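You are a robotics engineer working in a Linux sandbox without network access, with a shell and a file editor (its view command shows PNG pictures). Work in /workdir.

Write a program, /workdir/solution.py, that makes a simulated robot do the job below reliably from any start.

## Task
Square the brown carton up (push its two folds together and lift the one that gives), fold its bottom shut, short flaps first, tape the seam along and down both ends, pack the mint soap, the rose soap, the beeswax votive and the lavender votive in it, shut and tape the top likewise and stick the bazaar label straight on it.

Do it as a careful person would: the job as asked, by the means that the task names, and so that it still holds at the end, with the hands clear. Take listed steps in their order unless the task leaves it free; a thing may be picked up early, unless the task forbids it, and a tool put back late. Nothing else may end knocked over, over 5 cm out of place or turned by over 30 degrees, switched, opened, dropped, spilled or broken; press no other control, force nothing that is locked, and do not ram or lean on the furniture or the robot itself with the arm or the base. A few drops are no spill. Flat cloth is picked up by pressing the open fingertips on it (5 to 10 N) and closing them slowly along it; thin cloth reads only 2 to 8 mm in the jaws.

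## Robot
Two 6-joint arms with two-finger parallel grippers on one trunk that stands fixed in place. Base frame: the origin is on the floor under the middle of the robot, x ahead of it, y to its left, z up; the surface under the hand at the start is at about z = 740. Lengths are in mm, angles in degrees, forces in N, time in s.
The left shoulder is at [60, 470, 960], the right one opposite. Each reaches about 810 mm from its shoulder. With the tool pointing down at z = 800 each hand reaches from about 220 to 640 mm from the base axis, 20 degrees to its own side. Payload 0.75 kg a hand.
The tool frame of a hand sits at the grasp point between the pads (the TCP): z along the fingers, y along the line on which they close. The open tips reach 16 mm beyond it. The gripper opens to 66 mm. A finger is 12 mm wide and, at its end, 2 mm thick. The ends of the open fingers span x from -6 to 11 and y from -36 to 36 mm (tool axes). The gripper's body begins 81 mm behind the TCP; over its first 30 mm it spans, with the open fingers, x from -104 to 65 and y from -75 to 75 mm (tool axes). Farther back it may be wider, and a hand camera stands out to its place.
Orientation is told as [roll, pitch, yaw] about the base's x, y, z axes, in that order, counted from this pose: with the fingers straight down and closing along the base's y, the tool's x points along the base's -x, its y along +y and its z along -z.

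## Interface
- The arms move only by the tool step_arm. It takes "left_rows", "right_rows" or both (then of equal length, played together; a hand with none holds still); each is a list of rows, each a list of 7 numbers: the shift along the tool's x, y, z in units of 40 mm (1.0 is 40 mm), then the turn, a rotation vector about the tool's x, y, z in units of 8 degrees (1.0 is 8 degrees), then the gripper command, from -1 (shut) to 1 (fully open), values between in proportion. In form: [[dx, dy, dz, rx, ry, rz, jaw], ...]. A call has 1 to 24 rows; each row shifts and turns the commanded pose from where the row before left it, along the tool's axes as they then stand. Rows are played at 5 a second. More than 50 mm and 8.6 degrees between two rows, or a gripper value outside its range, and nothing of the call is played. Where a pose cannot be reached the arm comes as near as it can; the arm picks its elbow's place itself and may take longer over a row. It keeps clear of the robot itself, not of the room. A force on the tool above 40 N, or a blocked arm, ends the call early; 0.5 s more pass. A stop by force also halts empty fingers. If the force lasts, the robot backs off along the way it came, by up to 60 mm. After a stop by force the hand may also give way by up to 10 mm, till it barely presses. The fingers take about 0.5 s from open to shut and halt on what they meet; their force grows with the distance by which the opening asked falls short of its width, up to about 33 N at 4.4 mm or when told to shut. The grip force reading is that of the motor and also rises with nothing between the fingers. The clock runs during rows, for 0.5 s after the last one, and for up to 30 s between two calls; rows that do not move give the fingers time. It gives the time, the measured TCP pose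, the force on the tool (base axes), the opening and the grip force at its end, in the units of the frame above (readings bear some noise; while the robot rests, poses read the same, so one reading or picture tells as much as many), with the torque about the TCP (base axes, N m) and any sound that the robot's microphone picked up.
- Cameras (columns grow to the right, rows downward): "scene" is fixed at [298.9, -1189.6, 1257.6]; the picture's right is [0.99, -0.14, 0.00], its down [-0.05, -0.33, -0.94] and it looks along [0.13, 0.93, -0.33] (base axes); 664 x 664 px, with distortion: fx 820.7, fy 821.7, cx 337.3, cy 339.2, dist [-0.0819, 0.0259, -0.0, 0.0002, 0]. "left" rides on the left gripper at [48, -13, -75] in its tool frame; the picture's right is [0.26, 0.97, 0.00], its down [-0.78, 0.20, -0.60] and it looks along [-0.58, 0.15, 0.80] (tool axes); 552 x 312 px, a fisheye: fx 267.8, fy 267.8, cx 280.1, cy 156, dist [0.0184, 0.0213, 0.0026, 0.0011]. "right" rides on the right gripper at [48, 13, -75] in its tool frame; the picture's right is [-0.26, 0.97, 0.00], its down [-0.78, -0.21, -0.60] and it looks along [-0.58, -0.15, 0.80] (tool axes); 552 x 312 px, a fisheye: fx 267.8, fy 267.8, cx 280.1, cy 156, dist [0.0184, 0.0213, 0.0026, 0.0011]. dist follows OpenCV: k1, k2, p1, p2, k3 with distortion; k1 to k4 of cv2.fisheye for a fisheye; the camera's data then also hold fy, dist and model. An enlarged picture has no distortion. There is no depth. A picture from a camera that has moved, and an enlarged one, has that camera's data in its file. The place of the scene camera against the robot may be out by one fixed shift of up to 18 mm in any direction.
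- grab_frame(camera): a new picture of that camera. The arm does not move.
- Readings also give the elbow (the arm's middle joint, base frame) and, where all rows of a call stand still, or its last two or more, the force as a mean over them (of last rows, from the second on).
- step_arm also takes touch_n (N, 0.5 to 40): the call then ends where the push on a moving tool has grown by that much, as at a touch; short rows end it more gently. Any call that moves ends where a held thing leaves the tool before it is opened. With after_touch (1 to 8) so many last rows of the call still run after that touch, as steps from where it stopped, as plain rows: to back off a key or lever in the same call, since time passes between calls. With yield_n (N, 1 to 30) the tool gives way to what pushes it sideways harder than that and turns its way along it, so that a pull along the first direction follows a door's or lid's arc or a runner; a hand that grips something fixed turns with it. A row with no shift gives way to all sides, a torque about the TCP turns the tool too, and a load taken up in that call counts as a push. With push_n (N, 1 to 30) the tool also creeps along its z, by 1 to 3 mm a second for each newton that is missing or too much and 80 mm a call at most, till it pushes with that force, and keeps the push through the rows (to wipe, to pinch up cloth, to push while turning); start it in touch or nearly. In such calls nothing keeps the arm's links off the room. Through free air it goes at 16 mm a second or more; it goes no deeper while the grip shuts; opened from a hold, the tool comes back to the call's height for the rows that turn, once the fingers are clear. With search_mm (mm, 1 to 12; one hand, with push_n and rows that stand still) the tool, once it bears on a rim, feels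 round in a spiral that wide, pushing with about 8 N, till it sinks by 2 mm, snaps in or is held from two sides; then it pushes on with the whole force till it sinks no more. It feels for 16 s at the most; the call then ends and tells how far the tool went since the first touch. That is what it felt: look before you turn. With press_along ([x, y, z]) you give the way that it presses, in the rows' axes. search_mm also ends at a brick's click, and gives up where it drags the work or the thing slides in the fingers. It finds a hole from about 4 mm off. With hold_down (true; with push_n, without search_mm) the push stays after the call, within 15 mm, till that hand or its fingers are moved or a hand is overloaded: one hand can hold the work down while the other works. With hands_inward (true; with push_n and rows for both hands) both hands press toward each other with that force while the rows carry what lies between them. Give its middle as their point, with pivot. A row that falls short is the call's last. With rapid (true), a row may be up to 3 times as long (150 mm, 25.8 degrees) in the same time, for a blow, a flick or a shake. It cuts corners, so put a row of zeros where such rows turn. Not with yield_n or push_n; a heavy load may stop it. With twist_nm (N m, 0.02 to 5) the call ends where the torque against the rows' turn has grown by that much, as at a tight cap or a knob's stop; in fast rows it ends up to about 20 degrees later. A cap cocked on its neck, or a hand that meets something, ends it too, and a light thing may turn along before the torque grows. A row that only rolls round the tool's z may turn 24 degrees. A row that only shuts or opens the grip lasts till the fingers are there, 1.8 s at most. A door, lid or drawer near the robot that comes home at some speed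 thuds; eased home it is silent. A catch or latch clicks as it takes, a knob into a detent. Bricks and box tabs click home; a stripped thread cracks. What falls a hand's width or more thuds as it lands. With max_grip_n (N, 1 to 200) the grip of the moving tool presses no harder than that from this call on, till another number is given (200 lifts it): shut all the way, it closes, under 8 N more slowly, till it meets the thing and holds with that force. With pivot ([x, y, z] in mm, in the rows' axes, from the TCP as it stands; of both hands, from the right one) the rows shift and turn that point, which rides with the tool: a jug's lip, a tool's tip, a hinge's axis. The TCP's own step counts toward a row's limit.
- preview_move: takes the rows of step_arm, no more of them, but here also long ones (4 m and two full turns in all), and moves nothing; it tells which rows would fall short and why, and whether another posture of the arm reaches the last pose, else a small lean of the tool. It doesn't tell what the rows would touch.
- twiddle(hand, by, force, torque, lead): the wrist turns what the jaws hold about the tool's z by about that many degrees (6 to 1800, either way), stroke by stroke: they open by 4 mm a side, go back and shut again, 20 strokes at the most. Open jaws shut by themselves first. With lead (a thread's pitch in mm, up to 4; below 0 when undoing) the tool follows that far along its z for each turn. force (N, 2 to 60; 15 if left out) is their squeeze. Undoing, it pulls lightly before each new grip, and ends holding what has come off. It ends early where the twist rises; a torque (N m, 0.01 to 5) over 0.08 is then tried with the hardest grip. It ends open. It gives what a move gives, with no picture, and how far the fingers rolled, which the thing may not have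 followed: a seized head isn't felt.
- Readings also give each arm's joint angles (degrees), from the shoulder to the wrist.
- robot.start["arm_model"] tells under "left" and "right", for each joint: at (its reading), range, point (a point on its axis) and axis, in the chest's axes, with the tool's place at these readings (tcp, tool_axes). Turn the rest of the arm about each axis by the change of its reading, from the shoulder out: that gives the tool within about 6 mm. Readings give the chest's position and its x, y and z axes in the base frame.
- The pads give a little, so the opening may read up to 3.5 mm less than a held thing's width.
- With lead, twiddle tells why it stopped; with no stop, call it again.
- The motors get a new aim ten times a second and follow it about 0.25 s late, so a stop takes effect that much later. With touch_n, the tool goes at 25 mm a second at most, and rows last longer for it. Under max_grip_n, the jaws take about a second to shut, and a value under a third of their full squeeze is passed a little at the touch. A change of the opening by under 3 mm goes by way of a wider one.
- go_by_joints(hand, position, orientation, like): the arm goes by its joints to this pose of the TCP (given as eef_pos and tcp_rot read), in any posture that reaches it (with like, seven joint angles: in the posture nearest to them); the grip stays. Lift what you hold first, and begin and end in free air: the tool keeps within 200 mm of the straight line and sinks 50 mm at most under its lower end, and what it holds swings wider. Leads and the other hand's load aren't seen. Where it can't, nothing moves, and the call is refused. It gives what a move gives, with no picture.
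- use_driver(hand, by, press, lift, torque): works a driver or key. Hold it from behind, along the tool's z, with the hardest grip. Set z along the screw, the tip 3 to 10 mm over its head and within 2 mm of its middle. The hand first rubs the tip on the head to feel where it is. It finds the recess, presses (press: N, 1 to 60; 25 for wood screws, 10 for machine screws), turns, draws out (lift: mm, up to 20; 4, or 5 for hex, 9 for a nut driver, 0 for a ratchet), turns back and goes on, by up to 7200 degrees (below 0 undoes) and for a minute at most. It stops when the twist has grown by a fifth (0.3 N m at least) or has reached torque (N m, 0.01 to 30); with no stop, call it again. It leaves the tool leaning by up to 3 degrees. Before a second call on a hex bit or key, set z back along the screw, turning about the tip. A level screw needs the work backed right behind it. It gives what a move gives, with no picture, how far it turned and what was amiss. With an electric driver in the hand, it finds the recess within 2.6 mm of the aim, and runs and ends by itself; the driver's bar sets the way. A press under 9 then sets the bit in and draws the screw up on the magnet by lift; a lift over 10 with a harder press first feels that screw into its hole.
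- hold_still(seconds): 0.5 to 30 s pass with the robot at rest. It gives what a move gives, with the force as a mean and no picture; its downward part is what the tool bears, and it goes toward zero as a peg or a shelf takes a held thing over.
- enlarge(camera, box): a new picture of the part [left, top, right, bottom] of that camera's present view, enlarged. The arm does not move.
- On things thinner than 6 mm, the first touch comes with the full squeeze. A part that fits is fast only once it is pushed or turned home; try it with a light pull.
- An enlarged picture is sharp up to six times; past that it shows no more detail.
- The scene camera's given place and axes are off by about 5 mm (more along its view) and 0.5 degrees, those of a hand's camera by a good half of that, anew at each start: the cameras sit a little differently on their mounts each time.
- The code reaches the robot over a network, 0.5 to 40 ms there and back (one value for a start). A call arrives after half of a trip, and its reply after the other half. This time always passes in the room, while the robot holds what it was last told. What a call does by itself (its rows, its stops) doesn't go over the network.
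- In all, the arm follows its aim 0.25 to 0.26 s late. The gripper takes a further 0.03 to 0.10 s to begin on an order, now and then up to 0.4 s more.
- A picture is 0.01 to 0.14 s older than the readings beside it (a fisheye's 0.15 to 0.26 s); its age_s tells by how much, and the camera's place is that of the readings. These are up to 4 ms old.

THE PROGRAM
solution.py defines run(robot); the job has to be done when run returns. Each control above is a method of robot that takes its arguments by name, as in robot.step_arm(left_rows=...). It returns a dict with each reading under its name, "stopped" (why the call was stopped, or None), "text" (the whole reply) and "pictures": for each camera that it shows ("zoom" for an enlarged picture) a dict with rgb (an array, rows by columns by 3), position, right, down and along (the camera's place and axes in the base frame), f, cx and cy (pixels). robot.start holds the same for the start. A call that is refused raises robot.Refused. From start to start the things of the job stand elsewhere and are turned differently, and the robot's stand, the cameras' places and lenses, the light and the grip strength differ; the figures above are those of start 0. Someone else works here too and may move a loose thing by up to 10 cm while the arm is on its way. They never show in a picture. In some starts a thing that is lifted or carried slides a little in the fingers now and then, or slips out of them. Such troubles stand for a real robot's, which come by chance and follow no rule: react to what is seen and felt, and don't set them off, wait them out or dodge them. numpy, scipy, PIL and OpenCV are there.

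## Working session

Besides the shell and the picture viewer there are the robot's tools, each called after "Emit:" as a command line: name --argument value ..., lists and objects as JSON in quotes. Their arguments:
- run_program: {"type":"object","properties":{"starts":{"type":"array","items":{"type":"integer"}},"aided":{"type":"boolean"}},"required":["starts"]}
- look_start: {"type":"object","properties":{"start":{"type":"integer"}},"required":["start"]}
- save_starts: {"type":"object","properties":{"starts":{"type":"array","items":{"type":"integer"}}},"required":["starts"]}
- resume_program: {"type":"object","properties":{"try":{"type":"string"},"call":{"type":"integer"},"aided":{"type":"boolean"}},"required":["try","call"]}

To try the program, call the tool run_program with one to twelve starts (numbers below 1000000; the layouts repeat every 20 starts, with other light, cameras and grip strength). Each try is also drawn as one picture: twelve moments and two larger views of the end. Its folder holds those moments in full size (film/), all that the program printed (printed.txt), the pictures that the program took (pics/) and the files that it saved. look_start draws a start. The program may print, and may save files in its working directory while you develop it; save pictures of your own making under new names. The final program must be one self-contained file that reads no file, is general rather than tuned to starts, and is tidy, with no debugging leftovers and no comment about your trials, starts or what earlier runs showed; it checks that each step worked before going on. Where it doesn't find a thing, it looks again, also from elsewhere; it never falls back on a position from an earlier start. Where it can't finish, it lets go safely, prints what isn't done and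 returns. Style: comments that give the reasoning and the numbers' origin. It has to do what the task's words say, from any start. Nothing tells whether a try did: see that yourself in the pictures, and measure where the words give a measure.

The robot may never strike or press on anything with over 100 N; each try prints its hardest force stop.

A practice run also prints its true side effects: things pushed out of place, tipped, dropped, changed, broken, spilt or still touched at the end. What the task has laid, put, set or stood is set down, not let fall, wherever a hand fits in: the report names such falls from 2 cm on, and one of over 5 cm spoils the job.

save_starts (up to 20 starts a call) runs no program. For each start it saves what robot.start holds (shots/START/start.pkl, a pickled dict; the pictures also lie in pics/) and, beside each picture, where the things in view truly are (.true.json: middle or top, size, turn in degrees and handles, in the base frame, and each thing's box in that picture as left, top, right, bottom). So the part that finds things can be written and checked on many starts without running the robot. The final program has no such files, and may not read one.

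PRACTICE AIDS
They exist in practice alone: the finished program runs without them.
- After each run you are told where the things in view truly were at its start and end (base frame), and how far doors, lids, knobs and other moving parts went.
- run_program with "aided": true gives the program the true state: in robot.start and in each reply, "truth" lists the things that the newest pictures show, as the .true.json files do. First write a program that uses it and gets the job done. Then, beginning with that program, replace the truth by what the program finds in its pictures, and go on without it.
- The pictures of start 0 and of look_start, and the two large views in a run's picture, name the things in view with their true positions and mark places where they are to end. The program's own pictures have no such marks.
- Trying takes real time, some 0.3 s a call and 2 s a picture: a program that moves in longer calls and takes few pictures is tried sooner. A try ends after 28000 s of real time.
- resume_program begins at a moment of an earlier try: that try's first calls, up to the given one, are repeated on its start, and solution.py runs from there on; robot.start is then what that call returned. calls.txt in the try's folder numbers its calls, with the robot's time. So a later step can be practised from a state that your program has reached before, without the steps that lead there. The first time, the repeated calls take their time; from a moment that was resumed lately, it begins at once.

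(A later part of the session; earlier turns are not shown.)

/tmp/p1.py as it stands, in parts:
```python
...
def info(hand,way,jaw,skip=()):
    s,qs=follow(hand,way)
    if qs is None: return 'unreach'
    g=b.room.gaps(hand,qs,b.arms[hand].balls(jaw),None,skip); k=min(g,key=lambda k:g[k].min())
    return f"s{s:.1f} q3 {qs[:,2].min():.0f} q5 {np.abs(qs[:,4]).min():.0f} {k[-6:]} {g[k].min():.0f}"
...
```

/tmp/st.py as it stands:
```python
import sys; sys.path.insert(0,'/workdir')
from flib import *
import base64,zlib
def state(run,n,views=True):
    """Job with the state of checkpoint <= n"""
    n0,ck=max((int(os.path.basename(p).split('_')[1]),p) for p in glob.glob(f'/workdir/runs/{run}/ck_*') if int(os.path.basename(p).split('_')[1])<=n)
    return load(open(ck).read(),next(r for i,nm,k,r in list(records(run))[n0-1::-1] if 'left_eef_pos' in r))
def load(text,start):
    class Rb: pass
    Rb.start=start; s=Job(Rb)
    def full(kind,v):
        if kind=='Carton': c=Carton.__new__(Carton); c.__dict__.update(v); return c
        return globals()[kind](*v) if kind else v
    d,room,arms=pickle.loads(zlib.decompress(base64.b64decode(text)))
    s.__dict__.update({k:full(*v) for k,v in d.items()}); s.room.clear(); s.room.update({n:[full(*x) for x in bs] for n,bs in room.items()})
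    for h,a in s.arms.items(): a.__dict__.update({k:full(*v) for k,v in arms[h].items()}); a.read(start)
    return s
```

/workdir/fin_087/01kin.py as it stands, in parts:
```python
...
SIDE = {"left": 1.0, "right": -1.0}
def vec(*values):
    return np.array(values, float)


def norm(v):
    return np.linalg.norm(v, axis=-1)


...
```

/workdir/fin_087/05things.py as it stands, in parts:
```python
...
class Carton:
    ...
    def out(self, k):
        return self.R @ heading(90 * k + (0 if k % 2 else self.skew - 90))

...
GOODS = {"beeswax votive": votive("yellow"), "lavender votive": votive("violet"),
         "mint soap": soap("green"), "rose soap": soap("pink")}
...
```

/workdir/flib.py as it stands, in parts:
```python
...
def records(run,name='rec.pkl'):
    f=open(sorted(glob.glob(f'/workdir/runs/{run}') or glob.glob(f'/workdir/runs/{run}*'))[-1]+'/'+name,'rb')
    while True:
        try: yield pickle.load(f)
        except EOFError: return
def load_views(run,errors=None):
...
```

```bash
cd /workdir && cat dev.py | head -90
```

```text
import pickle, base64, time, zlib
np.set_printoptions(suppress=True, linewidth=200, precision=1)
LOG = open('log.txt', 'w'); REC = open('rec.pkl', 'wb'); VIEWS = open('views.pkl', 'wb')
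def log(*a): print(*a, file=LOG, flush=True)
Base = [c for c in list(globals().values()) if isinstance(c, type) and issubclass(c, Body)][-1]
class Dev(Base):
    def __init__(s, robot):
        s.n = 0; s.truth = {}; s.fresh = set(); s.stage = ''; s.t = 0
        for t in robot.start.get('truth') or []: s.truth[t['name']] = t
        super().__init__(robot)
    def call(s, name, **k):
        s.n += 1
        r = super().call(name, **k); s.t = r.get('t', s.t)
        pickle.dump((s.n, name, k, {a: x for a, x in r.items() if a not in ('pictures', 'arm_model', 'text')}), REC); REC.flush()
        if r.get('pictures'): s.fresh = set(t['name'] for t in r.get('truth') or [])
        for t in r.get('truth') or []: s.truth[t['name']] = t
        if set((r.get('heard') or 'rip').split(', ')) - {'rip'}: log(f'  [{s.n}] heard', r['heard'])
        for a in r:
            if 'out of reach' in a: log(f'  [{s.n}] SHORT',a[:5],r[a][:90])
        if r.get('stopped'): log(f'  [{s.n}] STOP', r['stopped'][:80])
        if name == 'grab_frame' and k['camera'] != 'scene':
            h = k['camera']
            pickle.dump(dict(n=s.n, stage=s.stage, hand=h, pic=r['pictures'][h], truth=copy.deepcopy(s.truth), fresh=s.fresh,
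                             arms={a.hand: (a.reading, a.opening, np.concatenate(a.errors)) for a in s.arms.values()}), VIEWS); VIEWS.flush()
        return r
    def fit_carton(s, *a):
        f = super().fit_carton(*a); log(f'   [{s.n}] see', f.x.round()[:8], round(f.share, 2), f.count); return f
    def begin(s, plan, what):
        if plan and (plan.gap < 3 or plan.worth < -16 or what.startswith('set')):
            z = plan.way[0].R[:, 2]; log(f'   [{s.n}] {plan.hand} {what}: gap {plan.gap:.0f} worth {plan.worth:.0f} az {azimuth(z):.0f} lean {np.degrees(np.arccos(-z[2])):.0f}')
        return super().begin(plan, what)
    def save(s, tag):
        """checkpoint for resume"""
        d = {k: v for k, v in s.__dict__.items() if k not in ('robot', 'arms', 'left', 'right', 'room', 'views')}
        plain = lambda v: ('Carton', v.__dict__) if isinstance(v, Carton) else ('Box', tuple(v)) if isinstance(v, Box) else ('Errors', tuple(v)) if isinstance(v, Errors) else ('Row', tuple(v)) if isinstance(v, Row) else ('', v)
        state = ({k: plain(v) for k, v in d.items()}, {n: [plain(x) for x in bs] for n, bs in s.room.items()}, {h: {k: plain(v) for k, v in a.__dict__.items()} for h, a in s.arms.items()})
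        open(f'ck_{s.n}_{tag}.txt', 'w').write(base64.b64encode(zlib.compress(pickle.dumps(state))).decode())
    def load(s, text):
        def full(kind, v):
            if kind == 'Carton': c = Carton.__new__(Carton); c.__dict__.update(v); return c
            return globals()[kind](*v) if kind else v
        d, room, arms = pickle.loads(zlib.decompress(base64.b64decode(text)))
        s.__dict__.update({k: full(*v) for k, v in d.items()}); s.room.clear(); s.room.update({n: [full(*x) for x in bs] for n, bs in room.items()})
        for h, a in s.arms.items(): a.__dict__.update({k: full(*v) for k, v in arms[h].items()}); a.read(s.robot.start)
    def snap(s, name, centre, half=230):
        if not hasattr(s, 'scene'): s.scene = {k: v for k, v in s.call('grab_frame', camera='scene')['pictures']['scene'].items() if k != 'rgb'}
        c = s.scene; d = centre - vec(*c['position']); d = vec(d @ c['right'], d @ c['down'], d @ c['along']); px = d[:2] / d[2] * c['f'] + vec(c['cx'], c['cy'])
        r = min(c['f'] * half / norm(d), 331); px = np.clip(px, r, 663 - r)
        im = s.call('enlarge', camera='scene', box=[int(a) for a in (*(px - r), *(px + r))])['pictures']['zoom']['rgb']
        cv2.imwrite(f's{s.n:03d}_{name}.jpg', np.asarray(im)[..., ::-1])
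    def tell(s, tag=''):
        T = s.truth; g = lambda n, k='now': T.get('brown carton ' + n, {}).get(k, np.nan)
        log(f'[{s.n}] t={s.t:.0f} {tag} | inside', np.array(g('inside', 'centre')), g('inside', 'yaw'), 'tilt', g('inside', 'tilt'), 'walls', [g(n + ' wall') for n in ('left', 'right', 'back')],
            'bottom', [g(n + ' bottom flap') for n in ('left', 'right', 'front', 'back')], 'top', [g(n + ' top flap') for n in ('left', 'right', 'front', 'back')])
def guarded(f):
    def run(robot):
        b = Dev(robot)
        if STATE: b.load(STATE)
        try: f(b)
        except Trouble as e: log(f'[{b.n}] TROUBLE', b.stage, e); b.snap('trouble', vec(420, -200, 820), 380)
        except KeyboardInterrupt as e: log(f'[{b.n}] CAP',b.stage,e); b.snap('cap', vec(420, -200, 820), 300)
        except Exception: import traceback; log(traceback.format_exc()[-900:])
    return run
def guninfo(b, tag=''):
    t = b.truth['red tape gun']; a = b.right; p, R = b.gun; f = getattr(b, 'gun_fit', None)
    log(f'[{b.n}] gun', tag, 'fresh', 'red tape gun' in b.fresh, 'true in tool', a.axes.T @ (vec(*t['centre']) - a.at), 'fit', p, f and (f.x, round(f.share, 2), f.count), 'o', a.opening)
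    log('     ', {k: v for k, v in t.items() if k not in ('name', 'box')})
def traced(name,fmt):
    f=getattr(Dev,name)
    def g(s,*a,**k):
        h=len(s.heard); r=f(s,*a,**k); log(f'    [{s.n}]',name,fmt(s,a,r),s.heard[h:].count('rip') if name!='lay_strip' else ''); return r
    setattr(Dev,name,g)
def unfolded(b,v):
    c=b.carton; s,u=np.meshgrid(np.arange(-200,200,.5),np.arange(-60,60,.5))
    P=c.top+np.clip(s,-113.4,113.4)[...,None]*c.R[:,0]+u[...,None]*c.R[:,1]-Z*np.maximum(np.abs(s)-113.4,0)[...,None]
    px=v.pixels(P).astype(np.float32); im=cv2.remap(v.rgb[...,::-1],px[...,0],px[...,1],cv2.INTER_CUBIC)
    for x in range(-180,201,20): cv2.putText(im,str(x),((x+200)*2-10,10),0,.3,(0,0,0))
    return im
```

```bash
cd /tmp && cat > g2.py <<'E'
from st import *
for run in sys.argv[1:]:
    last={}; out=[]
    for n,name,k,r in records(run):
        for t in r.get('truth') or []:
            nm=t['name']
            if nm in GOODS or nm in('red tape gun','label feeder'):
                c=vec(*t['centre'])
                if nm in last and norm(c-last[nm][0])>6 and c[2]<775 and nm in GOODS:
                    held=min(norm(vec(*r[h+'_eef_pos'])-c) for h in SIDE) if 'left_eef_pos' in r else 999
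                    if held>45: out.append(f"{nm[:4]} {last[nm][1]}-{n} {last[nm][0][:2].round()}->{c[:2].round()} yaw {last[nm][2]:.0f}->{t['yaw']:.0f}")
                last[nm]=(c,n,t['yaw'])
    print(run,'; '.join(out[:7]))
E
python3 g2.py 088_start1 088_start17 088_start13 087_start1; sed -n 200,301p /workdir/fin/04arm.py
```

```text
088_start1 rose 71-72 [ 600. -125.]->[ 612. -119.] yaw 38->40; mint 124-125 [339.  46.]->[341.  58.] yaw 58->68; bees 124-125 [464.  16.]->[471.  41.] yaw 166->169; bees 469-470 [471.  41.]->[475.  30.] yaw 169->169; mint 863-864 [ 405. -144.]->[ 379. -118.] yaw -22->-22; bees 863-864 [ 454. -173.]->[ 429. -147.] yaw 24->24; lave 863-864 [ 365. -198.]->[ 339. -171.] yaw 113->113
088_start17 lave 74-75 [396. 111.]->[401. 115.] yaw -87->-87; rose 726-741 [ 405. -236.]->[ 404. -229.] yaw -29->-33; rose 799-800 [ 405. -233.]->[ 381. -206.] yaw -33->-32; bees 799-800 [ 452. -180.]->[ 427. -152.] yaw -61->-60; lave 799-800 [ 362. -197.]->[ 338. -171.] yaw -1->0; bees 811-812 [ 427. -152.]->[ 423. -147.] yaw -60->-61; rose 839-840 [ 375. -198.]->[ 398. -230.] yaw -33->-34
088_start13 bees 107-108 [402. 101.]->[402. 136.] yaw 84->83; mint 553-554 [350.  82.]->[363.  31.] yaw -30->-30; mint 554-555 [363.  31.]->[367.  15.] yaw -30->-30; rose 805-806 [ 405. -229.]->[ 382. -200.] yaw -34->-33; bees 805-806 [ 442. -178.]->[ 418. -149.] yaw -29->-28; lave 805-806 [ 349. -200.]->[ 326. -172.] yaw -100->-99; rose 836-837 [ 380. -198.]->[ 404. -230.] yaw -33->-33
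087_start1 mint 138-139 [340.  58.]->[344.  81.] yaw 69->83; bees 138-139 [464.  35.]->[471.  72.] yaw 164->165; rose 830-831 [ 402. -234.]->[ 370. -200.] yaw -21->-21; bees 830-831 [ 447. -179.]->[ 411. -140.] yaw 133->134; lave 830-831 [ 361. -205.]->[ 329. -172.] yaw 116->117; rose 871-872 [ 366. -194.]->[ 392. -223.] yaw -21->-21; bees 871-872 [ 406. -133.]->[ 433. -163.] yaw 134->134
            spins = [rotvec(a.R.T @ b.R) for a, b in legs]
            n = math.ceil(max(*(norm(b.p - a.p) / min(ROW_MM, speed / 5) for a, b in legs),
                              *(norm(spin) / ROW_DEG for spin in spins), 1) - 1e-6)
            for some, (a, b), spin in zip(rows.values(), legs, spins):
                some += [Row(a.p + (b.p - a.p) * t, a.R @ from_rotvec(spin * t), b.jaw, a.push + (b.push - a.push) * t)
                         for t in np.arange(1, n + 1) / n]
        return self.play(rows, **options)

    def move(self, hand, *way, **options):
        return self.together({hand: way}, **options)

    def other(self, hand):
        """The balls round the other arm."""
        arm = self.left if hand == "right" else self.right
        points, radii = arm_balls(arm.hand, arm.q, arm.balls())
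        return points[0], radii

    def choose(self, hand, options, jaw=SHUT, skip=(), enough=20.0, other=None):
        """Of several (way, merit), the one that the arm follows best and with most room; None if it reaches none."""
        best, balls = None, self.arms[hand].balls(jaw)
        for way, merit in sorted(options, key=lambda option: -option[1]):
            if best and merit + enough <= best.worth:
                break
            way = self.arms[hand].filled(way)[1:] if any(row.p is None or row.R is None for row in way) else way
            strain, qs = follow(hand, way)
            if qs is not None and not (best and merit + enough - 20 * strain <= best.worth):
                # The table's height is known well, so the hand may come 15 mm nearer to it than to other things.
                gap = min(gaps.min() + 15 * (name == "table")
                          for name, gaps in self.room.gaps(hand, qs, balls, other, skip).items())
                # A millimetre of overlap weighs three times as much as one of spare room.
                worth = merit + min(gap, enough) + 2 * min(gap, 0) - 20 * strain - norm(qs[0] - self.arms[hand].q) / 100
                if not best or worth > best.worth:
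                    best = Plan(hand, way, qs, gap, worth)
        return best

    def go(self, hand, row, like=None, speed=200.0):
        """Goes to a pose through free air, round what stands in the room."""
        arm = self.arms[hand]
        jaw, arm.trim = arm.jaw if row.jaw is None else row.jaw, np.zeros(6)
        if np.abs(arm.joints - arm.q).max() > 20:      # the wrist has gone the other way round its dead point
            arm.resync()
        goal = arm.posture(row.p, row.R, arm.q if like is None else like)
        for _ in range(3):
            balls = arm.balls(max(jaw, arm.opening))
            vias = goal is not None and self.room.route(hand, arm.q, goal, balls, self.other(hand))
            if not vias:
                raise Trouble(f"the {hand} arm finds no way to {np.round(row.p)}")
            rows = [each for a, b in zip([arm.q] + vias, vias) for each in arm.glide(a, b, jaw, speed)]
            self.play({hand: rows + rows[-1:]})
            there = norm(arm.at - row.p) < 16 and np.abs(arm.joints - goal).max() < 5
            arm.resync(0.25 if there else 1)
            if there:
                return
        raise Trouble(f"the {hand} arm stays short of {np.round(row.p)}")

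    def settle(self, *hands):
        """In free air: takes out what is left between the wanted pose and the true one."""
        for _ in range(3):
            arms = [arm for arm in map(self.arms.get, hands) if norm(arm.p - arm.at) > 1.5]
            if not arms:
                return
            for arm in arms:
                error = arm.q - arm.joints
                off = np.abs(error) > 0.14
                # Only a joint that was pulled the right way and fell short needs more, and only at this place.
                arm.trim = np.clip(arm.trim + np.where(off & (arm.lead * error > 0), error, 0), -1, 1)
                arm.lead = np.where(off, np.sign(error), arm.lead)
            self.together({arm.hand: [STAY] for arm in arms})

    def begin(self, plan, what):
        """Goes to the start of a planned way and returns that way."""
        if plan is None:
            raise Trouble(f"no way is found to {what}")
        self.go(plan.hand, plan.way[0], plan.qs[0])
        self.settle(plan.hand)
        return plan.way

    def feel(self, hand, direction, reach, step=3.0, lag=3.0):
        """Steps along a direction and tells whether the hand was held up; it is left pressing by about lag mm.

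        Friction makes the force reading jump by 10 N in free air, so a touch is told by the tool falling
        behind its command instead; and as a joint may stick for one step, it has to do so twice.
        """
        arm = self.arms[hand]
        behind = [(arm.p - arm.at) @ direction] * 3
        for _ in range(math.ceil(reach / step) + 2):
            if self.move(hand, Row(arm.p + direction * step), may_stop=True):
                return True
            behind.append((arm.p - arm.at) @ direction)
            excess = behind[-1] - np.median(behind[-5:-2])
            if excess > max(lag, 1.3 * step) and min(np.diff(behind[-3:])) > 0.5 * step:
                self.move(hand, Row(arm.p - direction * (excess - lag)))
                return True
        return False

    def look(self, hand):
        arm = self.arms[hand]
        view = View(self.call("grab_frame", camera=hand)["pictures"][hand], hand, *arm.reading).corrected(arm.errors)
        for each in self.arms.values():
            points, radii = arm_balls(each.hand, each.joints, hand_balls(each.hand, each.opening))
            view.hide(points[0], radii)
        return view
```

```bash
cd /tmp && cat > g3.py <<'E'
from st import *
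for arg in sys.argv[1:]:
    run,g,lo,hi=arg.split(':'); last=None; print(arg)
    for n,name,k,r in records(run):
        if not int(lo)<=n<=int(hi): continue
        for t in r.get('truth') or []:
            if t['name'].startswith(g):
                c=vec(*t['centre'])
                if last is None or norm(c-last)>4:
                    print('  ',n,name[:4],c.round(),round(t['yaw']),*[(vec(*r[h+'_eef_pos']).round(),r[h+'_opening']) for h in SIDE if 'left_eef_pos' in r]); last=c
E
python3 g3.py 088_start1:rose:0:700 088_start17:mint:0:500 088_start13:mint:520:700; grep -v " see \[" /workdir/runs/088_start1/log.txt | head -20 | cut -c1-150;  grep -v " see \[" /workdir/runs/088_start17/log.txt | head -12 | cut -c1-150
```

```text
088_start1:rose:0:700
   1 grab [ 600. -125.  753.] 38
   72 step [ 612. -119.  753.] 40 (array([ 324.,  247., 1090.]), 66.1) (array([ 605., -109.,  796.]), 58.8)
   73 step [ 634. -105.  753.] 39 (array([ 324.,  247., 1090.]), 66.1) (array([ 605., -111.,  785.]), 0.0)
   81 step [ 640. -101.  753.] 36 (array([ 324.,  247., 1091.]), 66.1) (array([632., -96., 775.]), 58.9)
   82 step [657. -91. 753.] 36 (array([ 324.,  247., 1091.]), 66.1) (array([636., -95., 778.]), 23.0)
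088_start17:mint:0:500
   1 grab [576.  30. 753.] 157
   431 step [584.  26. 753.] 156 (array([578.,  29., 772.]), 58.9) (array([ 310., -441., 1054.]), 66.0)
   432 step [610.  10. 753.] 156 (array([582.,  23., 781.]), 0.2) (array([ 310., -441., 1055.]), 66.0)
088_start13:mint:520:700
   520 step [413. 246. 753.] -174 (array([425.,  83., 778.]), 45.0) (array([ 315., -448., 1052.]), 65.9)
   538 step [411. 246. 811.] -174 (array([406., 244., 817.]), 45.5) (array([ 315., -448., 1052.]), 65.9)
   539 step [354.  85. 819.] -39 (array([359.,  84., 838.]), 45.5) (array([ 315., -448., 1052.]), 65.9)
   540 step [348.  84. 808.] -30 (array([352.,  81., 828.]), 45.5) (array([ 315., -448., 1052.]), 65.9)
   544 step [348.  84. 757.] -30 (array([352.,  81., 776.]), 45.5) (array([ 315., -448., 1052.]), 65.9)
   546 step [349.  82. 753.] -30 (array([353.,  79., 772.]), 45.5) (array([ 315., -448., 1052.]), 65.9)
   554 step [363.  31. 753.] -30 (array([ 317.,  247., 1088.]), 66.1) (array([337.,  75., 831.]), 65.9)
   555 step [367.  15. 753.] -30 (array([ 317.,  247., 1088.]), 66.1) (array([338.,  76., 831.]), 65.9)
   624 step [365.  16. 807.] -30 (array([363.,  19., 813.]), 45.6) (array([ 309., -450., 1051.]), 65.6)
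   625 step [429.  62. 804.] 15 (array([424.,  62., 811.]), 45.6) (array([ 309., -450., 1051.]), 65.6)
   626 step [430.  61. 814.] 16 (array([425.,  61., 821.]), 45.6) (array([ 309., -450., 1051.]), 65.6)
   629 step [430.  60. 765.] 16 (array([424.,  59., 772.]), 45.6) (array([ 309., -450., 1051.]), 65.6)
   630 step [429.  60. 761.] 15 (array([424.,  59., 769.]), 45.6) (array([ 309., -450., 1051.]), 65.6)
   632 step [429.  60. 755.] 15 (array([424.,  59., 762.]), 45.6) (array([ 309., -449., 1052.]), 65.6)
   635 step [432.  57. 753.] 16 (array([426.,  56., 760.]), 45.6) (array([ 309., -449., 1052.]), 65.6)
  [44] take lavender votive
   [50] left set the lavender votive down: gap 29 worth 9 az -105 lean 28
  [64] take rose soap
  [76] take rose soap
   [87] left reach the left fold: gap 2 worth 1 az -97 lean 32
  [96] push_open
  [141] bend left 0
   [143] left bend a flap: gap 2 worth -5 az -40 lean 87
  [162] bend left 0
  [188] crease_short 0
  [197] carry False
  [212] bend right 2
  [234] crease_short 2
  [239] STOP stopped in row 14 (right hand): the held thing left the tool; the commanded pose
[244] t=514 fold the bottom's short flaps | inside nan -40.0 tilt nan walls [87.4, 87.4, 92.6] bottom [91.7, 93.4, -1.4, -2.3] top [0.0, -0.0, 0.6, 1.
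    [244] is_taped False 0
  [244] bend left 3
  [244] carry False
  [288] bend right 1
  [304] carry False
  [50] push_open
  [94] bend left 0
   [96] left bend a flap: gap 1 worth -8 az -48 lean 88
  [117] bend left 0
  [140] crease_short 0
  [147] carry False
  [162] bend right 2
  [178] crease_short 2
[189] t=436 fold the bottom's short flaps | inside nan -38.0 tilt nan walls [87.4, 87.4, 92.6] bottom [92.0, 93.0, -1.4, -1.4] top [0.0, -0.0, 1.0, 1.
    [189] is_taped False 0
  [189] bend left 3
  [189] carry False
```

```bash
cd /workdir && cat fin/08open.py
```

```text
# ---------------------------------------------------------------- squaring the carton and standing it up

OVERBEND = 139.0      # a crease springs back by about 40 %, so the walls are pressed to their stop at 135


def flat_outline(place, margin=0.0):
    return block(level(place, TABLE_Z), place[2], vec(LONG + WIDE, 2 * (HINGES[1] + FLAP), 0) + 2 * margin)


def folds_apart(a, b):
    """How far the flat carton's two folds are from each other at two places."""
    return sum(norm(level(a - b, 0) + (heading(a[2]) - heading(b[2])) * s * (LONG + WIDE) / 2) for s in (1, -1))


def dragged(place, spot, stroke):
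    """The flat carton's places as a spot of it is drawn along; friction resists turning as if at 130 mm out."""
    places = [place]
    for _ in range(6):
        lever = np.cross(Z, turn(Z, places[-1][2]) @ spot)
        spin = lever @ stroke / 6 / (130 ** 2 + spot @ spot)
        places.append(places[-1] + stroke / 6 - lever * spin + Z * math.degrees(spin))
    return places


def fold_arc(left_fold, u, skew):
    """Where the right fold is when the walls stand at that angle."""
    return left_fold + u * (LONG + WIDE * cosd(skew)) + Z * WIDE * sind(skew)


def at_fold(foot, R, height):
    """A leaning hand whose lower fingertip stands on the table, opened till the upper one is that high over foot.

    A flat carton gives only if it is pushed within a millimetre or two of its creases' axes; pushed
    at its boards' outer corners, it locks. The arm is not that exact, but the table and the jaws are.
    """
    across = R[:, 1] * np.sign(R[2, 1])
    span = height / across[2]
    return tip_row(foot + Z * height - across * span / 2, R, max(span - 5, SHUT))      # each tip is 2.5 thick


class Opener(Mover):
    """Turns the flat carton into a tube that stands with its bottom flaps up."""

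    def squaring_plans(self, place, least):
        """The left and the right hand's ways to square the carton at a place; None if worth less than least."""
        u, found = heading(place[2]), []
        for skip, offset in product(((), tuple(GOODS)), (0, -25, 25)):
            fold = level(place, TABLE_Z) - u * (LONG + WIDE) / 2 + np.cross(Z, u) * offset
            options = {"left": [], "right": []}
            for lean, roll, yaw in product((32, 27, 37), (90, -90), (0, -15, 15, -30, 30)):
                merit = -abs(yaw) / 5 - abs(lean - 32) / 2 - abs(offset) / 15 - 5 * len(skip) / 4
                # Each hand leans from outside, the left one more in the end, to clear the rising wall.
                R, end = aim(place[2] + yaw, lean, roll), aim(place[2] + yaw, 43, roll)
                options["left"].append(([at_fold(fold - u * 6 + Z * z, R, BOARD) for z in (70, 0)]
                                        + [at_fold(fold + Z * 12, end, BOARD)], merit))
                R, height = aim(place[2] + 180 + yaw, lean, roll), BOARD + WIDE * sind(2)
                options["right"].append(([at_fold(fold + u * (LONG + WIDE + 7) + Z * z, R, height) for z in (70, 0)]
                                         + [at_fold(fold_arc(fold, u, skew), R, height) for skew in (45, 90, OVERBEND)], merit))
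            plans = [self.choose(hand, options[hand], 12, ("flat", "carton", *skip), 12) for hand in SIDE]
            if all(plans) and min(plan.worth for plan in plans) > least:
                found.append(plans)
        return max(found, key=lambda plans: plans[0].worth + plans[1].worth, default=None)

    def standing_plan(self, lying):
        """The right hand's way to pinch the upper bottom flap, let the tube hang from it and stand it on the spot."""
        az, hinge = lying.yaw + 90, lying.hinge(1)
        hang = vec(max(hinge[0] - 18, 350), np.clip(hinge[1], -260, -130), 990)
        goal = self.spot + heading(SEAM - 90) * (WIDE + BOARD) / 2 + Z * (TABLE_Z + 2 * HINGES[1] + FLAP)
        options = []
        for lean, roll, side in product((85, 77, 69), (90, -90), (0, -15, 15, -30, 30)):
            def pose(p, az, lean):
                return Row(p - aim(az, lean)[:, 2] * FLAP / 2, aim(az, lean, roll) @ turn(Y, side))
            # The hand comes in slanting, over the robot's stand. The hanging tube bends the crease by 5 degrees.
            ahead = hinge - heading(az) * 68
            options.append(([pose(ahead + Z * 50, az, 66), pose(ahead - Z * 8, az, 66), pose(hinge, az, lean),
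                             pose(hinge + Z * 50, az, lean), pose(hinge + (hang - hinge) * 0.8 + Z * 8, az, 55),
                             pose(hang, az, -5), pose(goal + Z * 30, SEAM - 90, -5), pose(goal + Z * 2, SEAM - 90, -5),
                             pose(goal + Z * 62, SEAM - 90, 5)],
                            -abs(side) / 5 - (85 - lean) / 4))
        return self.choose("right", options, 60, ("flat", "carton", *GOODS), 15)

    def squaring_place(self):
        """The nearest place for the flat carton at which both hands can square it, and their plans for that."""
        here = self.places["flat carton"]
        others = [vec(*place) for place in product(range(380, 481, 25), range(-320, -139, 20), range(-110, -59, 10))]
        fixed = footprint(self.room["tape gun"] + self.room["label"])
        for place in [here] + sorted(others, key=lambda other: folds_apart(other, here)):
            least = -9 if place is here else 2      # a drag falls short, so it aims at a clearly better place
            if place is not here and apart(fixed, [flat_outline(place)]).min() < 20:
                continue
            left_fold = level(place, 0) - heading(place[2]) * (LONG + WIDE) / 2
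            standing = self.standing_plan(Carton.lying(*left_fold[:2], place[2], 80))
            if standing and standing.worth > least and (plans := self.squaring_plans(place, least)):
                return place, plans
        raise Trouble("there is no place where both hands can square the carton")

    def drag(self, goal, kept_free):
        """One stroke toward the goal with the open fingertips pressed on the flat carton."""
        place, options = self.places["flat carton"], []
        fixed = footprint(self.room["tape gun"] + self.room["label"])
        nearest = min(apart(fixed, [flat_outline(place)]).min(), 12)
        for a, b in product(range(-150, 151, 50), (-40, 0, 40)):      # on the walls, which do not give
            spot = vec(a, b, 0)
            start, end = (level(x, TABLE_Z + 12) + turn(Z, x[2]) @ spot for x in (place, goal))
            for share in (1.15, 0.6):
                stroke = (end - start) * share
                places = dragged(place, spot, stroke)
                if min(apart(fixed, [flat_outline(x)]).min() for x in places) >= nearest - 2:
                    for lean in (5, 20, 35):
                        R = aim(azimuth(start - shoulder("right")), lean)
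                        way = [tip_row(tip, R, OPEN) for tip in (start + Z * 50, start, start + stroke)]
                        options.append((way, -folds_apart(places[-1], goal) / 2 - lean / 5, places))
        plan = self.choose("right", [option[:2] for option in options], OPEN, ("flat", *GOODS))
        if plan is None:
            raise Trouble("the flat carton cannot be drawn nearer")
        places = next(places for way, _, places in options if way is plan.way)
        swept = [flat_outline(x, 10) for x in places]
        for name in self.in_the_way(swept, [plan]):
            self.clear_away(name, swept + kept_free)
        self.park("left")
        _, start, end = self.begin(plan, "drag the carton")
        self.move("right", Row(start.p + Z * 8))
        self.feel("right", -Z, 24, step=2, lag=2)
        z = self.right.at[2]
        self.move("right", Row(level(start.p, z), push=-Z * 7), STAY, Row(level(end.p, z)), STAY,
                  Row(push=NIL), Row(end.p + Z * 50), speed=60)
        self.note("flat carton", places[-1])
        self.find("flat carton", [self.look_at("right", level(self.places["flat carton"], TABLE_Z), 380)])

    def hemmed_in(self):
        """The goods that no hand could take well once the carton stands on its spot."""
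        flat = self.room.pop("flat carton")
        self.room["carton"] = Carton.standing(*self.spot[:2], SEAM, 90, 0, -30, 0, -30, 90, 90, 90, 90).boxes()
        best = {name: next(self.grip_plans(name), [None])[0] for name in GOODS}
        self.room["flat carton"] = flat
        del self.room["carton"]
        return [name for name, plan in best.items() if plan is None or plan.gap < 8]

    def lay_ready(self):
        """Brings the flat carton to where it can be squared, with the goods out of the way; gives the plans."""
        tried = set()
        for _ in range(10):
            place, plans = self.squaring_place()
            behind = unit(level(-plans[0].way[0].R[:, 2], 0))
            kept_free = [block(self.spot, SEAM, (LONG + 70, WIDE + 70, 1)), flat_outline(place, 10),
                         block(plans[0].way[0].p + behind * 50, azimuth(behind), (120, 70, 1))]
            if place is not self.places["flat carton"]:
                self.drag(place, kept_free)
                continue
            for name in self.in_the_way(kept_free[:1], plans):
                self.clear_away(name, kept_free)
            for name in sorted(set(self.hemmed_in()) - tried):
                tried.add(name)
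                self.relocate(name, kept_free)
            self.park(*SIDE)
            self.begin(plans[0], "reach the left fold")
            self.begin(plans[1], "reach the right fold")
            if self.find("flat carton", [self.look(hand) for hand in SIDE]) < 8 and all(
                    norm(self.arms[plan.hand].p - plan.way[0].p) < 1 for plan in plans):
                return plans
        raise Trouble("the flat carton could not be laid ready")

    def push_open(self, left, right, u, skew):
        """Pushes the right fold toward the left one, which a fingertip stops, and lifts it round its arc."""
        L, R = self.left, self.right
        start = right.way[1].p - u * 7 - fold_arc(NIL, u, 2)
        flat = (right.way[1].p - left.way[1].p) @ u - 9      # between the hands, once both touch
        self.move("left", Row(left.way[1].p + Z * 8), speed=50)
        self.feel("left", -Z, 20, step=2, lag=2)
        planted = L.at
        if skew < 6:
            self.move("right", Row(right.way[1].p + Z * 12), Row(right.way[1].p - Z * 3, push=-Z * 3), STAY, speed=50)
            touch = R.at[2]
            self.move("right", Row(level(R.p, touch - 0.5)))
            for _ in range(6):      # pressed on the table, the fingertip would not slide
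                if R.at[2] < touch + 0.6:
                    self.move("right", Row(R.p + Z * 0.8))
            for _ in range(6):
                before = R.at
                self.move("right", Row(R.p - u * 6, push=-Z * 2 - u * 3), may_stop=True)
                if (R.at - L.at) @ u < flat + 3 and (before - R.at) @ u < 3:
                    break
            start = R.at - fold_arc(NIL, u, 2)
        else:      # a fold that is already up does not lock, and gives way unfelt
            beside = fold_arc(start, u, skew) + (u * cosd(skew / 2) + Z * sind(skew / 2)) * 20
            self.move("right", Row(beside + Z * 40), Row(beside))

        def arc(angle, force):
            """The fingertip stays in the notch between the fold's boards if it presses along the short wall."""
            inward = -u * cosd(angle) - Z * sind(angle)
            return Row(fold_arc(start, u, angle) + inward * min(2, angle / 20), push=inward * force)

        def lift(force, *angles, stay=STAY):
            nonlocal start
            before, way = L.at, [arc(max(angle, skew), force) for angle in angles]
            held = [stay._replace(push=u * 0.8 * force * cosd(angles[-1]))] * len(way)
            stop = self.together({"left": held, "right": way}, may_stop=True)
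            start = start + u * min((L.at - before) @ u, 0)      # the carton follows as the left arm gives way
            return stop or (L.at - planted) @ u > 8      # or the left fingertip has ridden over its fold

        # The creases need 10 N along the carton to give, up to about 30 degrees, and then less and less.
        if lift(6, 2, 10) or lift(13, 10, 14, 14) or lift(12, 22, 30) or lift(8, 38, 45) or (R.at - L.at) @ u > flat - 30:
            self.together({"left": [Row(push=NIL)], "right": [Row(right.way[1].p + Z * 3, push=NIL)]})
            self.together({plan.hand: [plan.way[0]] for plan in (left, right)})
            return
        lift(6, 52, 60)
        lift(5, 70, 80, stay=Row(L.p + left.way[2].p - left.way[1].p - u * 6, left.way[2].R))
        lift(5, 87, 95)
        self.move("left", Row(push=NIL), Row(L.p - L.R[:, 2] * 50), Row(L.p - u * 110 + Z * 150), speed=120)
        # Past upright, the fingertip's height alone sets the angle.
        there = np.linspace(95, OVERBEND, 6)
        self.move("right", *(arc(angle, 4) for angle in there), STAY, STAY, *(arc(angle, 0) for angle in there[::-1]),
                  Row(arc(90, 0).p + Z * 45), speed=50)

    def see_lying(self, *skews):
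        """Finds the tube as it lies on a long wall; gives the place that it would have if it were flat."""
        c = self.carton
        fold = c.wall(3) - c.R[:, 0] * LONG / 2
        looks = ("right", 30, 50), ("left", -40, 45), ("right", 70, 30)
        if not self.see_tube(Carton.lying, [vec(*fold[:2], c.yaw, skew) for skew in skews], (20, 20, 8, 12), looks):
            raise Trouble("the carton is not seen lying")
        c = self.carton
        return level(c.wall(3) + c.R[:, 0] * WIDE / 2, c.yaw)

    def square(self):
        """Opens the flat carton till it stays nearly square by itself."""
        for _ in range(6):
            if self.carton is None:
                plans, skew = self.lay_ready(), 2.0
            else:
                self.park("left")
                place, skew = self.see_lying(80, 45, 15, 3), self.carton.skew
                if skew > 72:
                    return
                self.note("flat carton", place)
                plans = self.squaring_plans(place, -30)
                if plans is None:
                    break
                self.park("right")
                for plan in plans:
                    rise = Z * WIDE * sind(skew) * (plan.hand == "right")
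                    self.go(plan.hand, plan.way[0]._replace(p=plan.way[0].p + rise), plan.qs[0])
            place = self.places["flat carton"]
            self.forget("flat carton")
            self.note_carton(Carton.lying(*(place - heading(place[2]) * (LONG + WIDE) / 2)[:2], place[2], 80))
            self.push_open(*plans, heading(place[2]), skew)
        raise Trouble("the carton does not stay square")

    def stand_up(self):
        """Stands the squared tube on the spot, bottom flaps up."""
        for _ in range(3):
            lying = self.carton
            if lying.stands:
                return
            way = self.begin(self.standing_plan(lying), "pinch the carton's flap")
            self.move("right", Row(jaw=60), *way[1:3], speed=100)
            self.move("right", Row(jaw=SHUT), STAY, STAY, max_grip_n=200)
            self.move("right", *way[3:7], speed=100)
            self.move("right", way[7], speed=40)
            self.move("right", Row(jaw=45), STAY, way[8])
            self.note_carton(Carton.standing(*self.spot[:2], SEAM, lying.skew, *[0] * 8))
            try:
                self.see_carton()
            except Trouble:
                self.note_carton(lying)
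                self.see_lying(lying.skew)
        raise Trouble("the carton could not be stood up")
```

```bash
cd /workdir && cat fin/06find.py; sed -n 115,162p fin/05things.py; grep -n "^def " flib.py
```

```text
# ---------------------------------------------------------------- finding things

# Looks at the table as (x, y, azimuth, lean, roll). Each arm's set turns every joint widely, to show its error.
SURVEY = {"left": [(470, 60, -100, 75, 180), (440, -100, -60, 30, 90), (470, 60, -80, 45, -90),
                   (450, -300, -80, 45, -90), (470, 60, 0, 60, 180), (470, 60, 60, 30, 90)],
          "right": [(450, -300, 60, 75, 180), (450, -300, 120, 15, 0), (470, 60, 140, 45, 90),
                    (440, -100, 80, 45, 90), (450, -300, 0, 45, 180), (450, -300, -100, 30, -90)]}
PARK = {"left": Row(vec(320, 240, 1090), aim(-70, 22)), "right": Row(vec(310, -450, 1050), aim(40, 8))}
# Where to look for a thing that is not where it was.
SWEEP = [("left", 420, 100), ("right", 450, -200), ("right", 520, -500), ("left", 580, 100), ("right", 600, -150)]


def camera_axis(hand):
    return vec(-0.58, 0.15 * SIDE[hand], 0.8)


def looking(hand, target, R, distance):
    """The pose in which a hand's camera has the target in the middle of its picture."""
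    return Row(target - R @ (vec(48, -13 * SIDE[hand], -75) + camera_axis(hand) * distance), R, OPEN)


def sound(found):
    """Whether a fit may be trusted: a right one has 55 to 100 % of its outline on edges, a wrong one under 35."""
    return found.share > 0.45 and found.count >= 12


class Finder(Body):
    """Knows where the loose things and the carton are, and keeps the room up to date with them."""

    def __init__(self, robot):
        super().__init__(robot)
        self.places, self.carton, self.edges = {}, None, None
        # The leaflet stands beyond the things, 700 or more ahead, and leans back by over 20 degrees.
        self.room["leaflet"] = moved([block((200, 0, 200), 0, (400, 600, 500))], vec(695, 0, TABLE_Z), turn(Y, 20))

    @property
    def spot(self):
        """Where both hands reach all round the carton, and far enough on the table to press on it."""
        return vec(max(400, self.edges[0] + 85), -195, 0)

    def parked(self, hand):
        return norm(self.arms[hand].p - PARK[hand].p) < 1

    def park(self, *hands):
        for hand in hands:
            if not self.parked(hand) and not self.arms[hand].busy:
                self.go(hand, PARK[hand])
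                if self.arms[hand].jaw < OPEN:      # shut fingers fill half of the camera's picture
                    self.move(hand, Row(jaw=OPEN))

    def note(self, name, place):
        self.places[name] = place
        self.room[name] = at_place(KINDS[name].solid, place)

    def forget(self, name):
        del self.places[name], self.room[name]

    def note_carton(self, carton):
        self.carton = carton
        for k, (wall, flap, far_flap) in enumerate(carton.sides()):
            self.room[f"carton wall {k}"], self.room[f"carton flap {k}"] = [wall, far_flap], [flap]

    def survey(self):
        """Looks over the table from many postures, which finds the things and the arms' errors together."""
        self.room["unknown"] = [block((600, 0, 780), 0, (800, 1400, 80))]
        views = [self.look(hand) for hand in SIDE]
        self.park(*SIDE)
        for hand, looks in SURVEY.items():
            views.append(self.look(hand))
            for x, y, *way in looks:
                self.go(hand, looking(hand, vec(x, y, TABLE_Z), aim(*way), 350))
                views.append(self.look(hand))
            self.park(hand)
        errors = {hand: arm.errors for hand, arm in self.arms.items()}
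        # The big and the brightly coloured things show even in the blurred maps of the raw readings.
        for names, reaches in ((["flat carton", *GOODS], (36, 24, 16, 10)), (KINDS, (10, 6, 4, 3))):
            places, errors, share = calibrate(views, {name: seek(views, name)[1] for name in names}, errors, reaches)
            views = [view.corrected(errors[view.hand]) for view in views]
        if share < 0.6:
            raise Trouble("the pictures of the table do not agree with each other")
        for hand, arm in self.arms.items():
            arm.correct(errors[hand])
            arm.restart(*arm.sent)
        self.edges = table_edges(views)
        for name, place in places.items():
            self.note(name, place)
        for name in places:
            self.find(name, views)
        del self.room["unknown"]

    def look_at(self, hand, target, distance=330.0, toward=None, slant=0.0):
        """A new view of a point, about slant from straight down and, if given, toward an azimuth."""
        options = []
        for az, lean, roll in product(range(-180, 180, 20), (0, 20, 40, 60), (0, 90, -90, 180)):
            R = aim(az, lean, roll)
            sight = R @ camera_axis(hand)
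            wanted = aim(azimuth(sight) if toward is None else toward, slant)[:, 2]
            options.append(([looking(hand, target, R, distance)], -norm(sight - wanted) * 40))
        plan = self.choose(hand, options, OPEN, enough=30, other=self.other(hand))
        if plan is None:
            raise Trouble(f"the {hand} hand cannot look at {np.round(target)}")
        self.go(hand, plan.way[0], plan.qs[0])
        return self.look(hand)

    def refit(self, name, views):
        """Seeks a thing in these views: where it was, then near there, then anywhere."""
        walls = self.carton.boxes() if self.carton else []
        was = self.places[name]
        for near in (False, was, None):
            guess = was if near is False else seek(views, name, near)[1]
            found = fit(lambda x: seen_parts(views, {**self.places, name: x}, [name], walls), guess, (20, 20, 15),
                        (16, 10, 6, 4, 3))
            if sound(found) and max(found.doubt[:2]) < 3:
                self.note(name, found.x)
                return True
        return False

    def find(self, name, views=()):
        """Finds a thing anew, in those views if it shows there, else by looking about. Tells how far it has moved."""
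        was = self.places[name]
        if not (views and self.refit(name, views)):
            for hand, x, y in [("left" if was[1] > 0 else "right", *was[:2])] + SWEEP:
                hand = "right" if self.left.busy else hand
                self.park(*set(SIDE) - {hand})
                if self.refit(name, [self.look_at(hand, vec(x, y, TABLE_Z))]):
                    break
            else:
                raise Trouble(f"the {name} is not to be seen")
        change = self.places[name] - was
        return norm(change[:2]) + abs(wrap(change[2], KINDS[name].period or 1))

    def fit_carton(self, views, make, guesses, spread):
        """The best fit of make(*numbers) to the views from the guesses, and from places round the first if need be."""
        screens = [box for name in self.places for box in self.room[name]]

        def model(x):
            c = make(*x)
            tape = [block(c.top + Z * 3, c.yaw, (LONG, 30, 1))] * bool(min(c.folds[[1, 3]]) > 78)      # it may hide the seam
            return [(view, colour, c.boxes(), screens + tape) for view in views for colour in ("card", "shade")]

        def fitted(guess):
            # The outer outline pulls the place in from afar; the inner edges are too many for that.
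            rough = fit(lambda x: model(x)[::2], guess, np.r_[spread[:3], vec(*spread[3:]) / 2], (36, 24, 16)).x
            return fit(model, np.r_[rough[:3], guess[3:]], spread, (16, 12, 8, 6, 4, 3), rough)

        found = [fitted(guess) for guess in guesses]
        for distance, az in product((45, 90), range(0, 360, 60)):
            if max(each.share for each in found) < 0.68:
                found.append(fitted(np.r_[guesses[0][:2] + heading(az)[:2] * distance, guesses[0][2:]]))
        best = max(found, key=lambda each: each.share).x
        found += [fitted(np.r_[best[:3], guess[3:]]) for guess, each in zip(guesses, found) if norm(each.x[:3] - best[:3]) > 4]
        # A flap seen edge on fits the outlines at a wrong fold too; the faces' brightness tells the two apart.
        centre = make(*best).top
        return max(found, key=lambda each: each.share - 3.5 * sum(mottle(view, make(*each.x).boxes(), centre) for view in views))

    def see_tube(self, make, guesses, spread, looks):
        """Takes one look after another till the carton fits; tells whether it does.

        A look is (hand, toward, slant), or just (hand,) for one from where that hand is.
        """
        views = [self.look("left")] if self.parked("left") else []
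        for hand, *way in looks:
            views.append(self.look_at(hand, self.carton.p + Z * 40, 340, *way) if way else self.look(hand))
            found = self.fit_carton(views[-2:], make, guesses, spread)
            if found.share > 0.68 and found.count > 60 and max(found.doubt[:2]) < 2:
                self.note_carton(make(*found.x))
                return True
        return False

    def see_carton(self, *changes, looks=(("right", 40, 25), ("right", 80, 45), ("right", 0, 35))):
        """Finds the standing carton anew. Each change, as {side: fold}, is one way that its flaps may stand now."""
        c = self.carton
        guesses = [np.r_[c.p[:2], c.yaw % 360, c.skew, [change.get(k, c.folds[k]) for k in range(8)]] for change in changes or [{}]]
        sway = 0.1 if c.folds[5] > 45 else 5      # it sways on its long far flaps while they are open
        if not self.see_tube(Carton.standing, guesses, (20, 20, 8, 5, 15, 15, 15, 15, 0.1, sway, 0.1, sway), looks):
            raise Trouble("the carton is not seen standing")
        return self.carton
def at_place(boxes, place):
    """Boxes given about the origin, moved to a place: x, y, yaw and, unless it is on the table, a rise."""
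    return moved(boxes, level(place, sum(place[3:])), turn(Z, place[2]))


def seen_parts(views, places, names, walls=()):
    """The named things' coloured parts in each view, with whatever may hide them, as fit takes them."""
    solids = {name: at_place(KINDS[name].solid, place) for name, place in places.items() if name != "flat carton"}
    parts = [(colour, at_place(boxes, places[name]), at_place(screens, places[name]) + list(walls)
              + [box for other in solids if other != name for box in solids[other]])
             for name in names for colour, boxes, screens in KINDS[name].parts]
    return [(view, *part) for view in views for part in parts]


def seek(views, name, near=None):
    """(score, place) of a thing by the maps of the table; yaws are told as they lie ahead of the robot."""
    kind = KINDS[name]
    first = -180 if name == "flat carton" else -90      # the carton's x points to the robot's right
    score, *place = search(views, kind.parts, range(first, first + max(kind.period, 1), 10), near)
    return score, vec(*place)


# How far an arm's joints, shoulder, camera and camera tilt may well be off.
ERROR_SPREAD = [1.5, 0.7, 0.7, 3, 2, 3] + [4] * 3 + [2.5] * 3 + [0.4] * 3


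def calibrate(views, places, errors, reaches):
    """Both arms' errors and the things' places, such that all views agree."""
    def unpack(x):
        return (dict(zip(places, x[30:].reshape(-1, 3))),
                dict(zip(SIDE, map(Errors.of, x[:30].reshape(2, -1)))))

    def model(x):
        places, errors = unpack(x)
        return seen_parts([view.corrected(errors[view.hand]) for view in views], places, places)

    found = fit(model, np.r_[np.zeros(30), *places.values()], ERROR_SPREAD * 2 + [25, 25, 12] * len(places), reaches,
                np.r_[*errors["left"], *errors["right"], *places.values()])
    return *unpack(found.x), found.share


def table_edges(views):
    """The x of the table's near edge and the y of its left one: where its grey sets in most steeply."""
    match, seen = chart(views, "table", TABLE_Z)
    xs, ys = CELLS[:, 0, 0], CELLS[0, :, 1]
    rise = cv2.blur(np.diff(match, axis=0) * seen[1:] * seen[:-1], (1, 3))[:, np.abs(ys + 220) < 350].mean(1)
    fall = cv2.blur(-np.diff(match, axis=1) * seen[:, 1:] * seen[:, :-1], (3, 1))[np.abs(xs - 500) < 150].mean(0)
    return xs[np.argmax(rise * (xs[1:] < 400))] + CELL / 2, ys[np.argmax(fall * (ys[1:] > 50))] + CELL / 2
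4:def truth(s):
10:def draw(view,groups,k=1.0,pitch=4):
17:def grid(ims,cols):
19:def records(run,name='rec.pkl'):
24:def load_views(run,errors=None):
34:def true_places(T):
41:def cal(s):
43:def trace(run,a,b):
54:def versus(c,info,end):
```

```bash
cd /tmp && sed -n 1,55p /workdir/flib.py; cat > g4.py <<'E'
from st import *
run='088_start13'
V=[v for v in load_views(run) if 553<=v.info['n']<=592] if False else None
E
sed -n 1,30p /workdir/fin/03see.py | head -5 >/dev/null; grep -n "^def \|^class \|    def " /workdir/fin/03see.py
```

```text
import json,glob,pickle,sys,time,os
for f in sorted(glob.glob('/workdir/fin/*.py')): exec(compile(open(f).read(),f,'exec'))
np.set_printoptions(suppress=True,linewidth=200,precision=1)
def truth(s):
    T={}
    for f in glob.glob(f'/workdir/shots/{s}/pics/*.true.json'):
        d=json.load(open(f))
        for t in (d if isinstance(d,list) else d['things']): T[t['name']]=t
    return T
def draw(view,groups,k=1.0,pitch=4):
    im=cv2.resize(view.rgb[...,::-1],None,fx=k,fy=k,interpolation=cv2.INTER_CUBIC).copy()
    for boxes in groups:
        i,l,n=map(np.concatenate,zip(outline(view,boxes,(),False,pitch),outline(view,boxes,(),True,pitch)))
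        if len(i):
            for p in view.pixels(placed(boxes,i,l)): cv2.circle(im,tuple(int(a) for a in ((p+.5)*k-.5)*8),6,(255,0,0),-1,cv2.LINE_AA,3)
    return im
def grid(ims,cols):
    ims=list(ims); ims+=[0*ims[0]]*(-len(ims)%cols); cv2.imwrite('/workdir/pics/a.png',np.vstack([np.hstack(ims[i:i+cols]) for i in range(0,len(ims),cols)]))
def records(run,name='rec.pkl'):
    f=open(sorted(glob.glob(f'/workdir/runs/{run}') or glob.glob(f'/workdir/runs/{run}*'))[-1]+'/'+name,'rb')
    while True:
        try: yield pickle.load(f)
        except EOFError: return
def load_views(run,errors=None):
    out=[]
    for d in records(run,'views.pkl'):
        h=d['hand']; rd,op,er=d['arms'][h]
        E={k:Errors.of(a[2]) if errors is None else errors[k] for k,a in d['arms'].items()}
        v=View(d['pic'],h,*rd).corrected(E[h])
        for k,(r,o,_) in d['arms'].items():
            pts,rad=arm_balls(k,r[2]+E[k].joints,hand_balls(k,o)); v.hide(pts[0],rad)
        v.info=d; out.append(v)
    return out
def true_places(T):
    P={}
    if 'brown carton back wall' in T:
        az=T['brown carton inside']['yaw']; P['flat carton']=vec(*(np.array(T['brown carton back wall']['centre'])-heading(az)*75)[:2],az)
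    for n,m,d in [(g,g,0) for g in GOODS]+[('tape gun','red tape gun',0),('label','bazaar label',90)]:
        if m in T: P[n]=vec(*T[m]['centre'][:2],T[m]['yaw']+d)
    return P
def cal(s):
    pl,E=pickle.load(open(f'/tmp/cal{s}.pkl','rb')); return pl,{h:Errors.of(E[h]) for h in E}
def trace(run,a,b):
    """(n, name, kwargs, reply, {hand:(tip,axes)}) with the calibrated errors"""
    E=None
    for d in records(run,'views.pkl'): E={k:Errors.of(x[2]) for k,x in d['arms'].items()}
    for n,name,k,r in records(run):
        if a<=n<=b and 'left_eef_pos' in r:
            out={}
            for h in SIDE:
                arm=Arm(h,r); arm.correct(E[h]); out[h]=(arm.tip,arm.axes)
            yield n,name,k,r,out

def versus(c,info,end):
    """errors of a fitted standing carton against the fresh truth: per flap (hinge error, angle error)"""
10:def ramp(x, low, high):
14:class View:
17:    def __init__(self, picture, hand, read_p, read_R, read_q):
33:    def corrected(self, errors):
40:    def pixels(self, points):
47:    def hide(self, centres, radii):
57:    def colour(self, name):
77:    def with_glare(self, match):
85:    def sample(self, name, points):
90:def sample(image, pixels):
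102:def faces(box):
110:def first_hit(boxes, eye, points):
122:def placed(boxes, index, local):
127:def outline(view, boxes, screens=(), inner=False, pitch=6.0):
165:def edges(image, pixels, normals, reach, either_way):
176:def fit(model, guess, spread, reaches=(24, 24, 12, 12, 6, 6, 3, 3), start=None):
199:        def misses(parameters):
217:def mottle(view, boxes, centre):
234:def chart(views, colour, z):
246:def search(views, parts, yaws, near=None, within=150.0):
```

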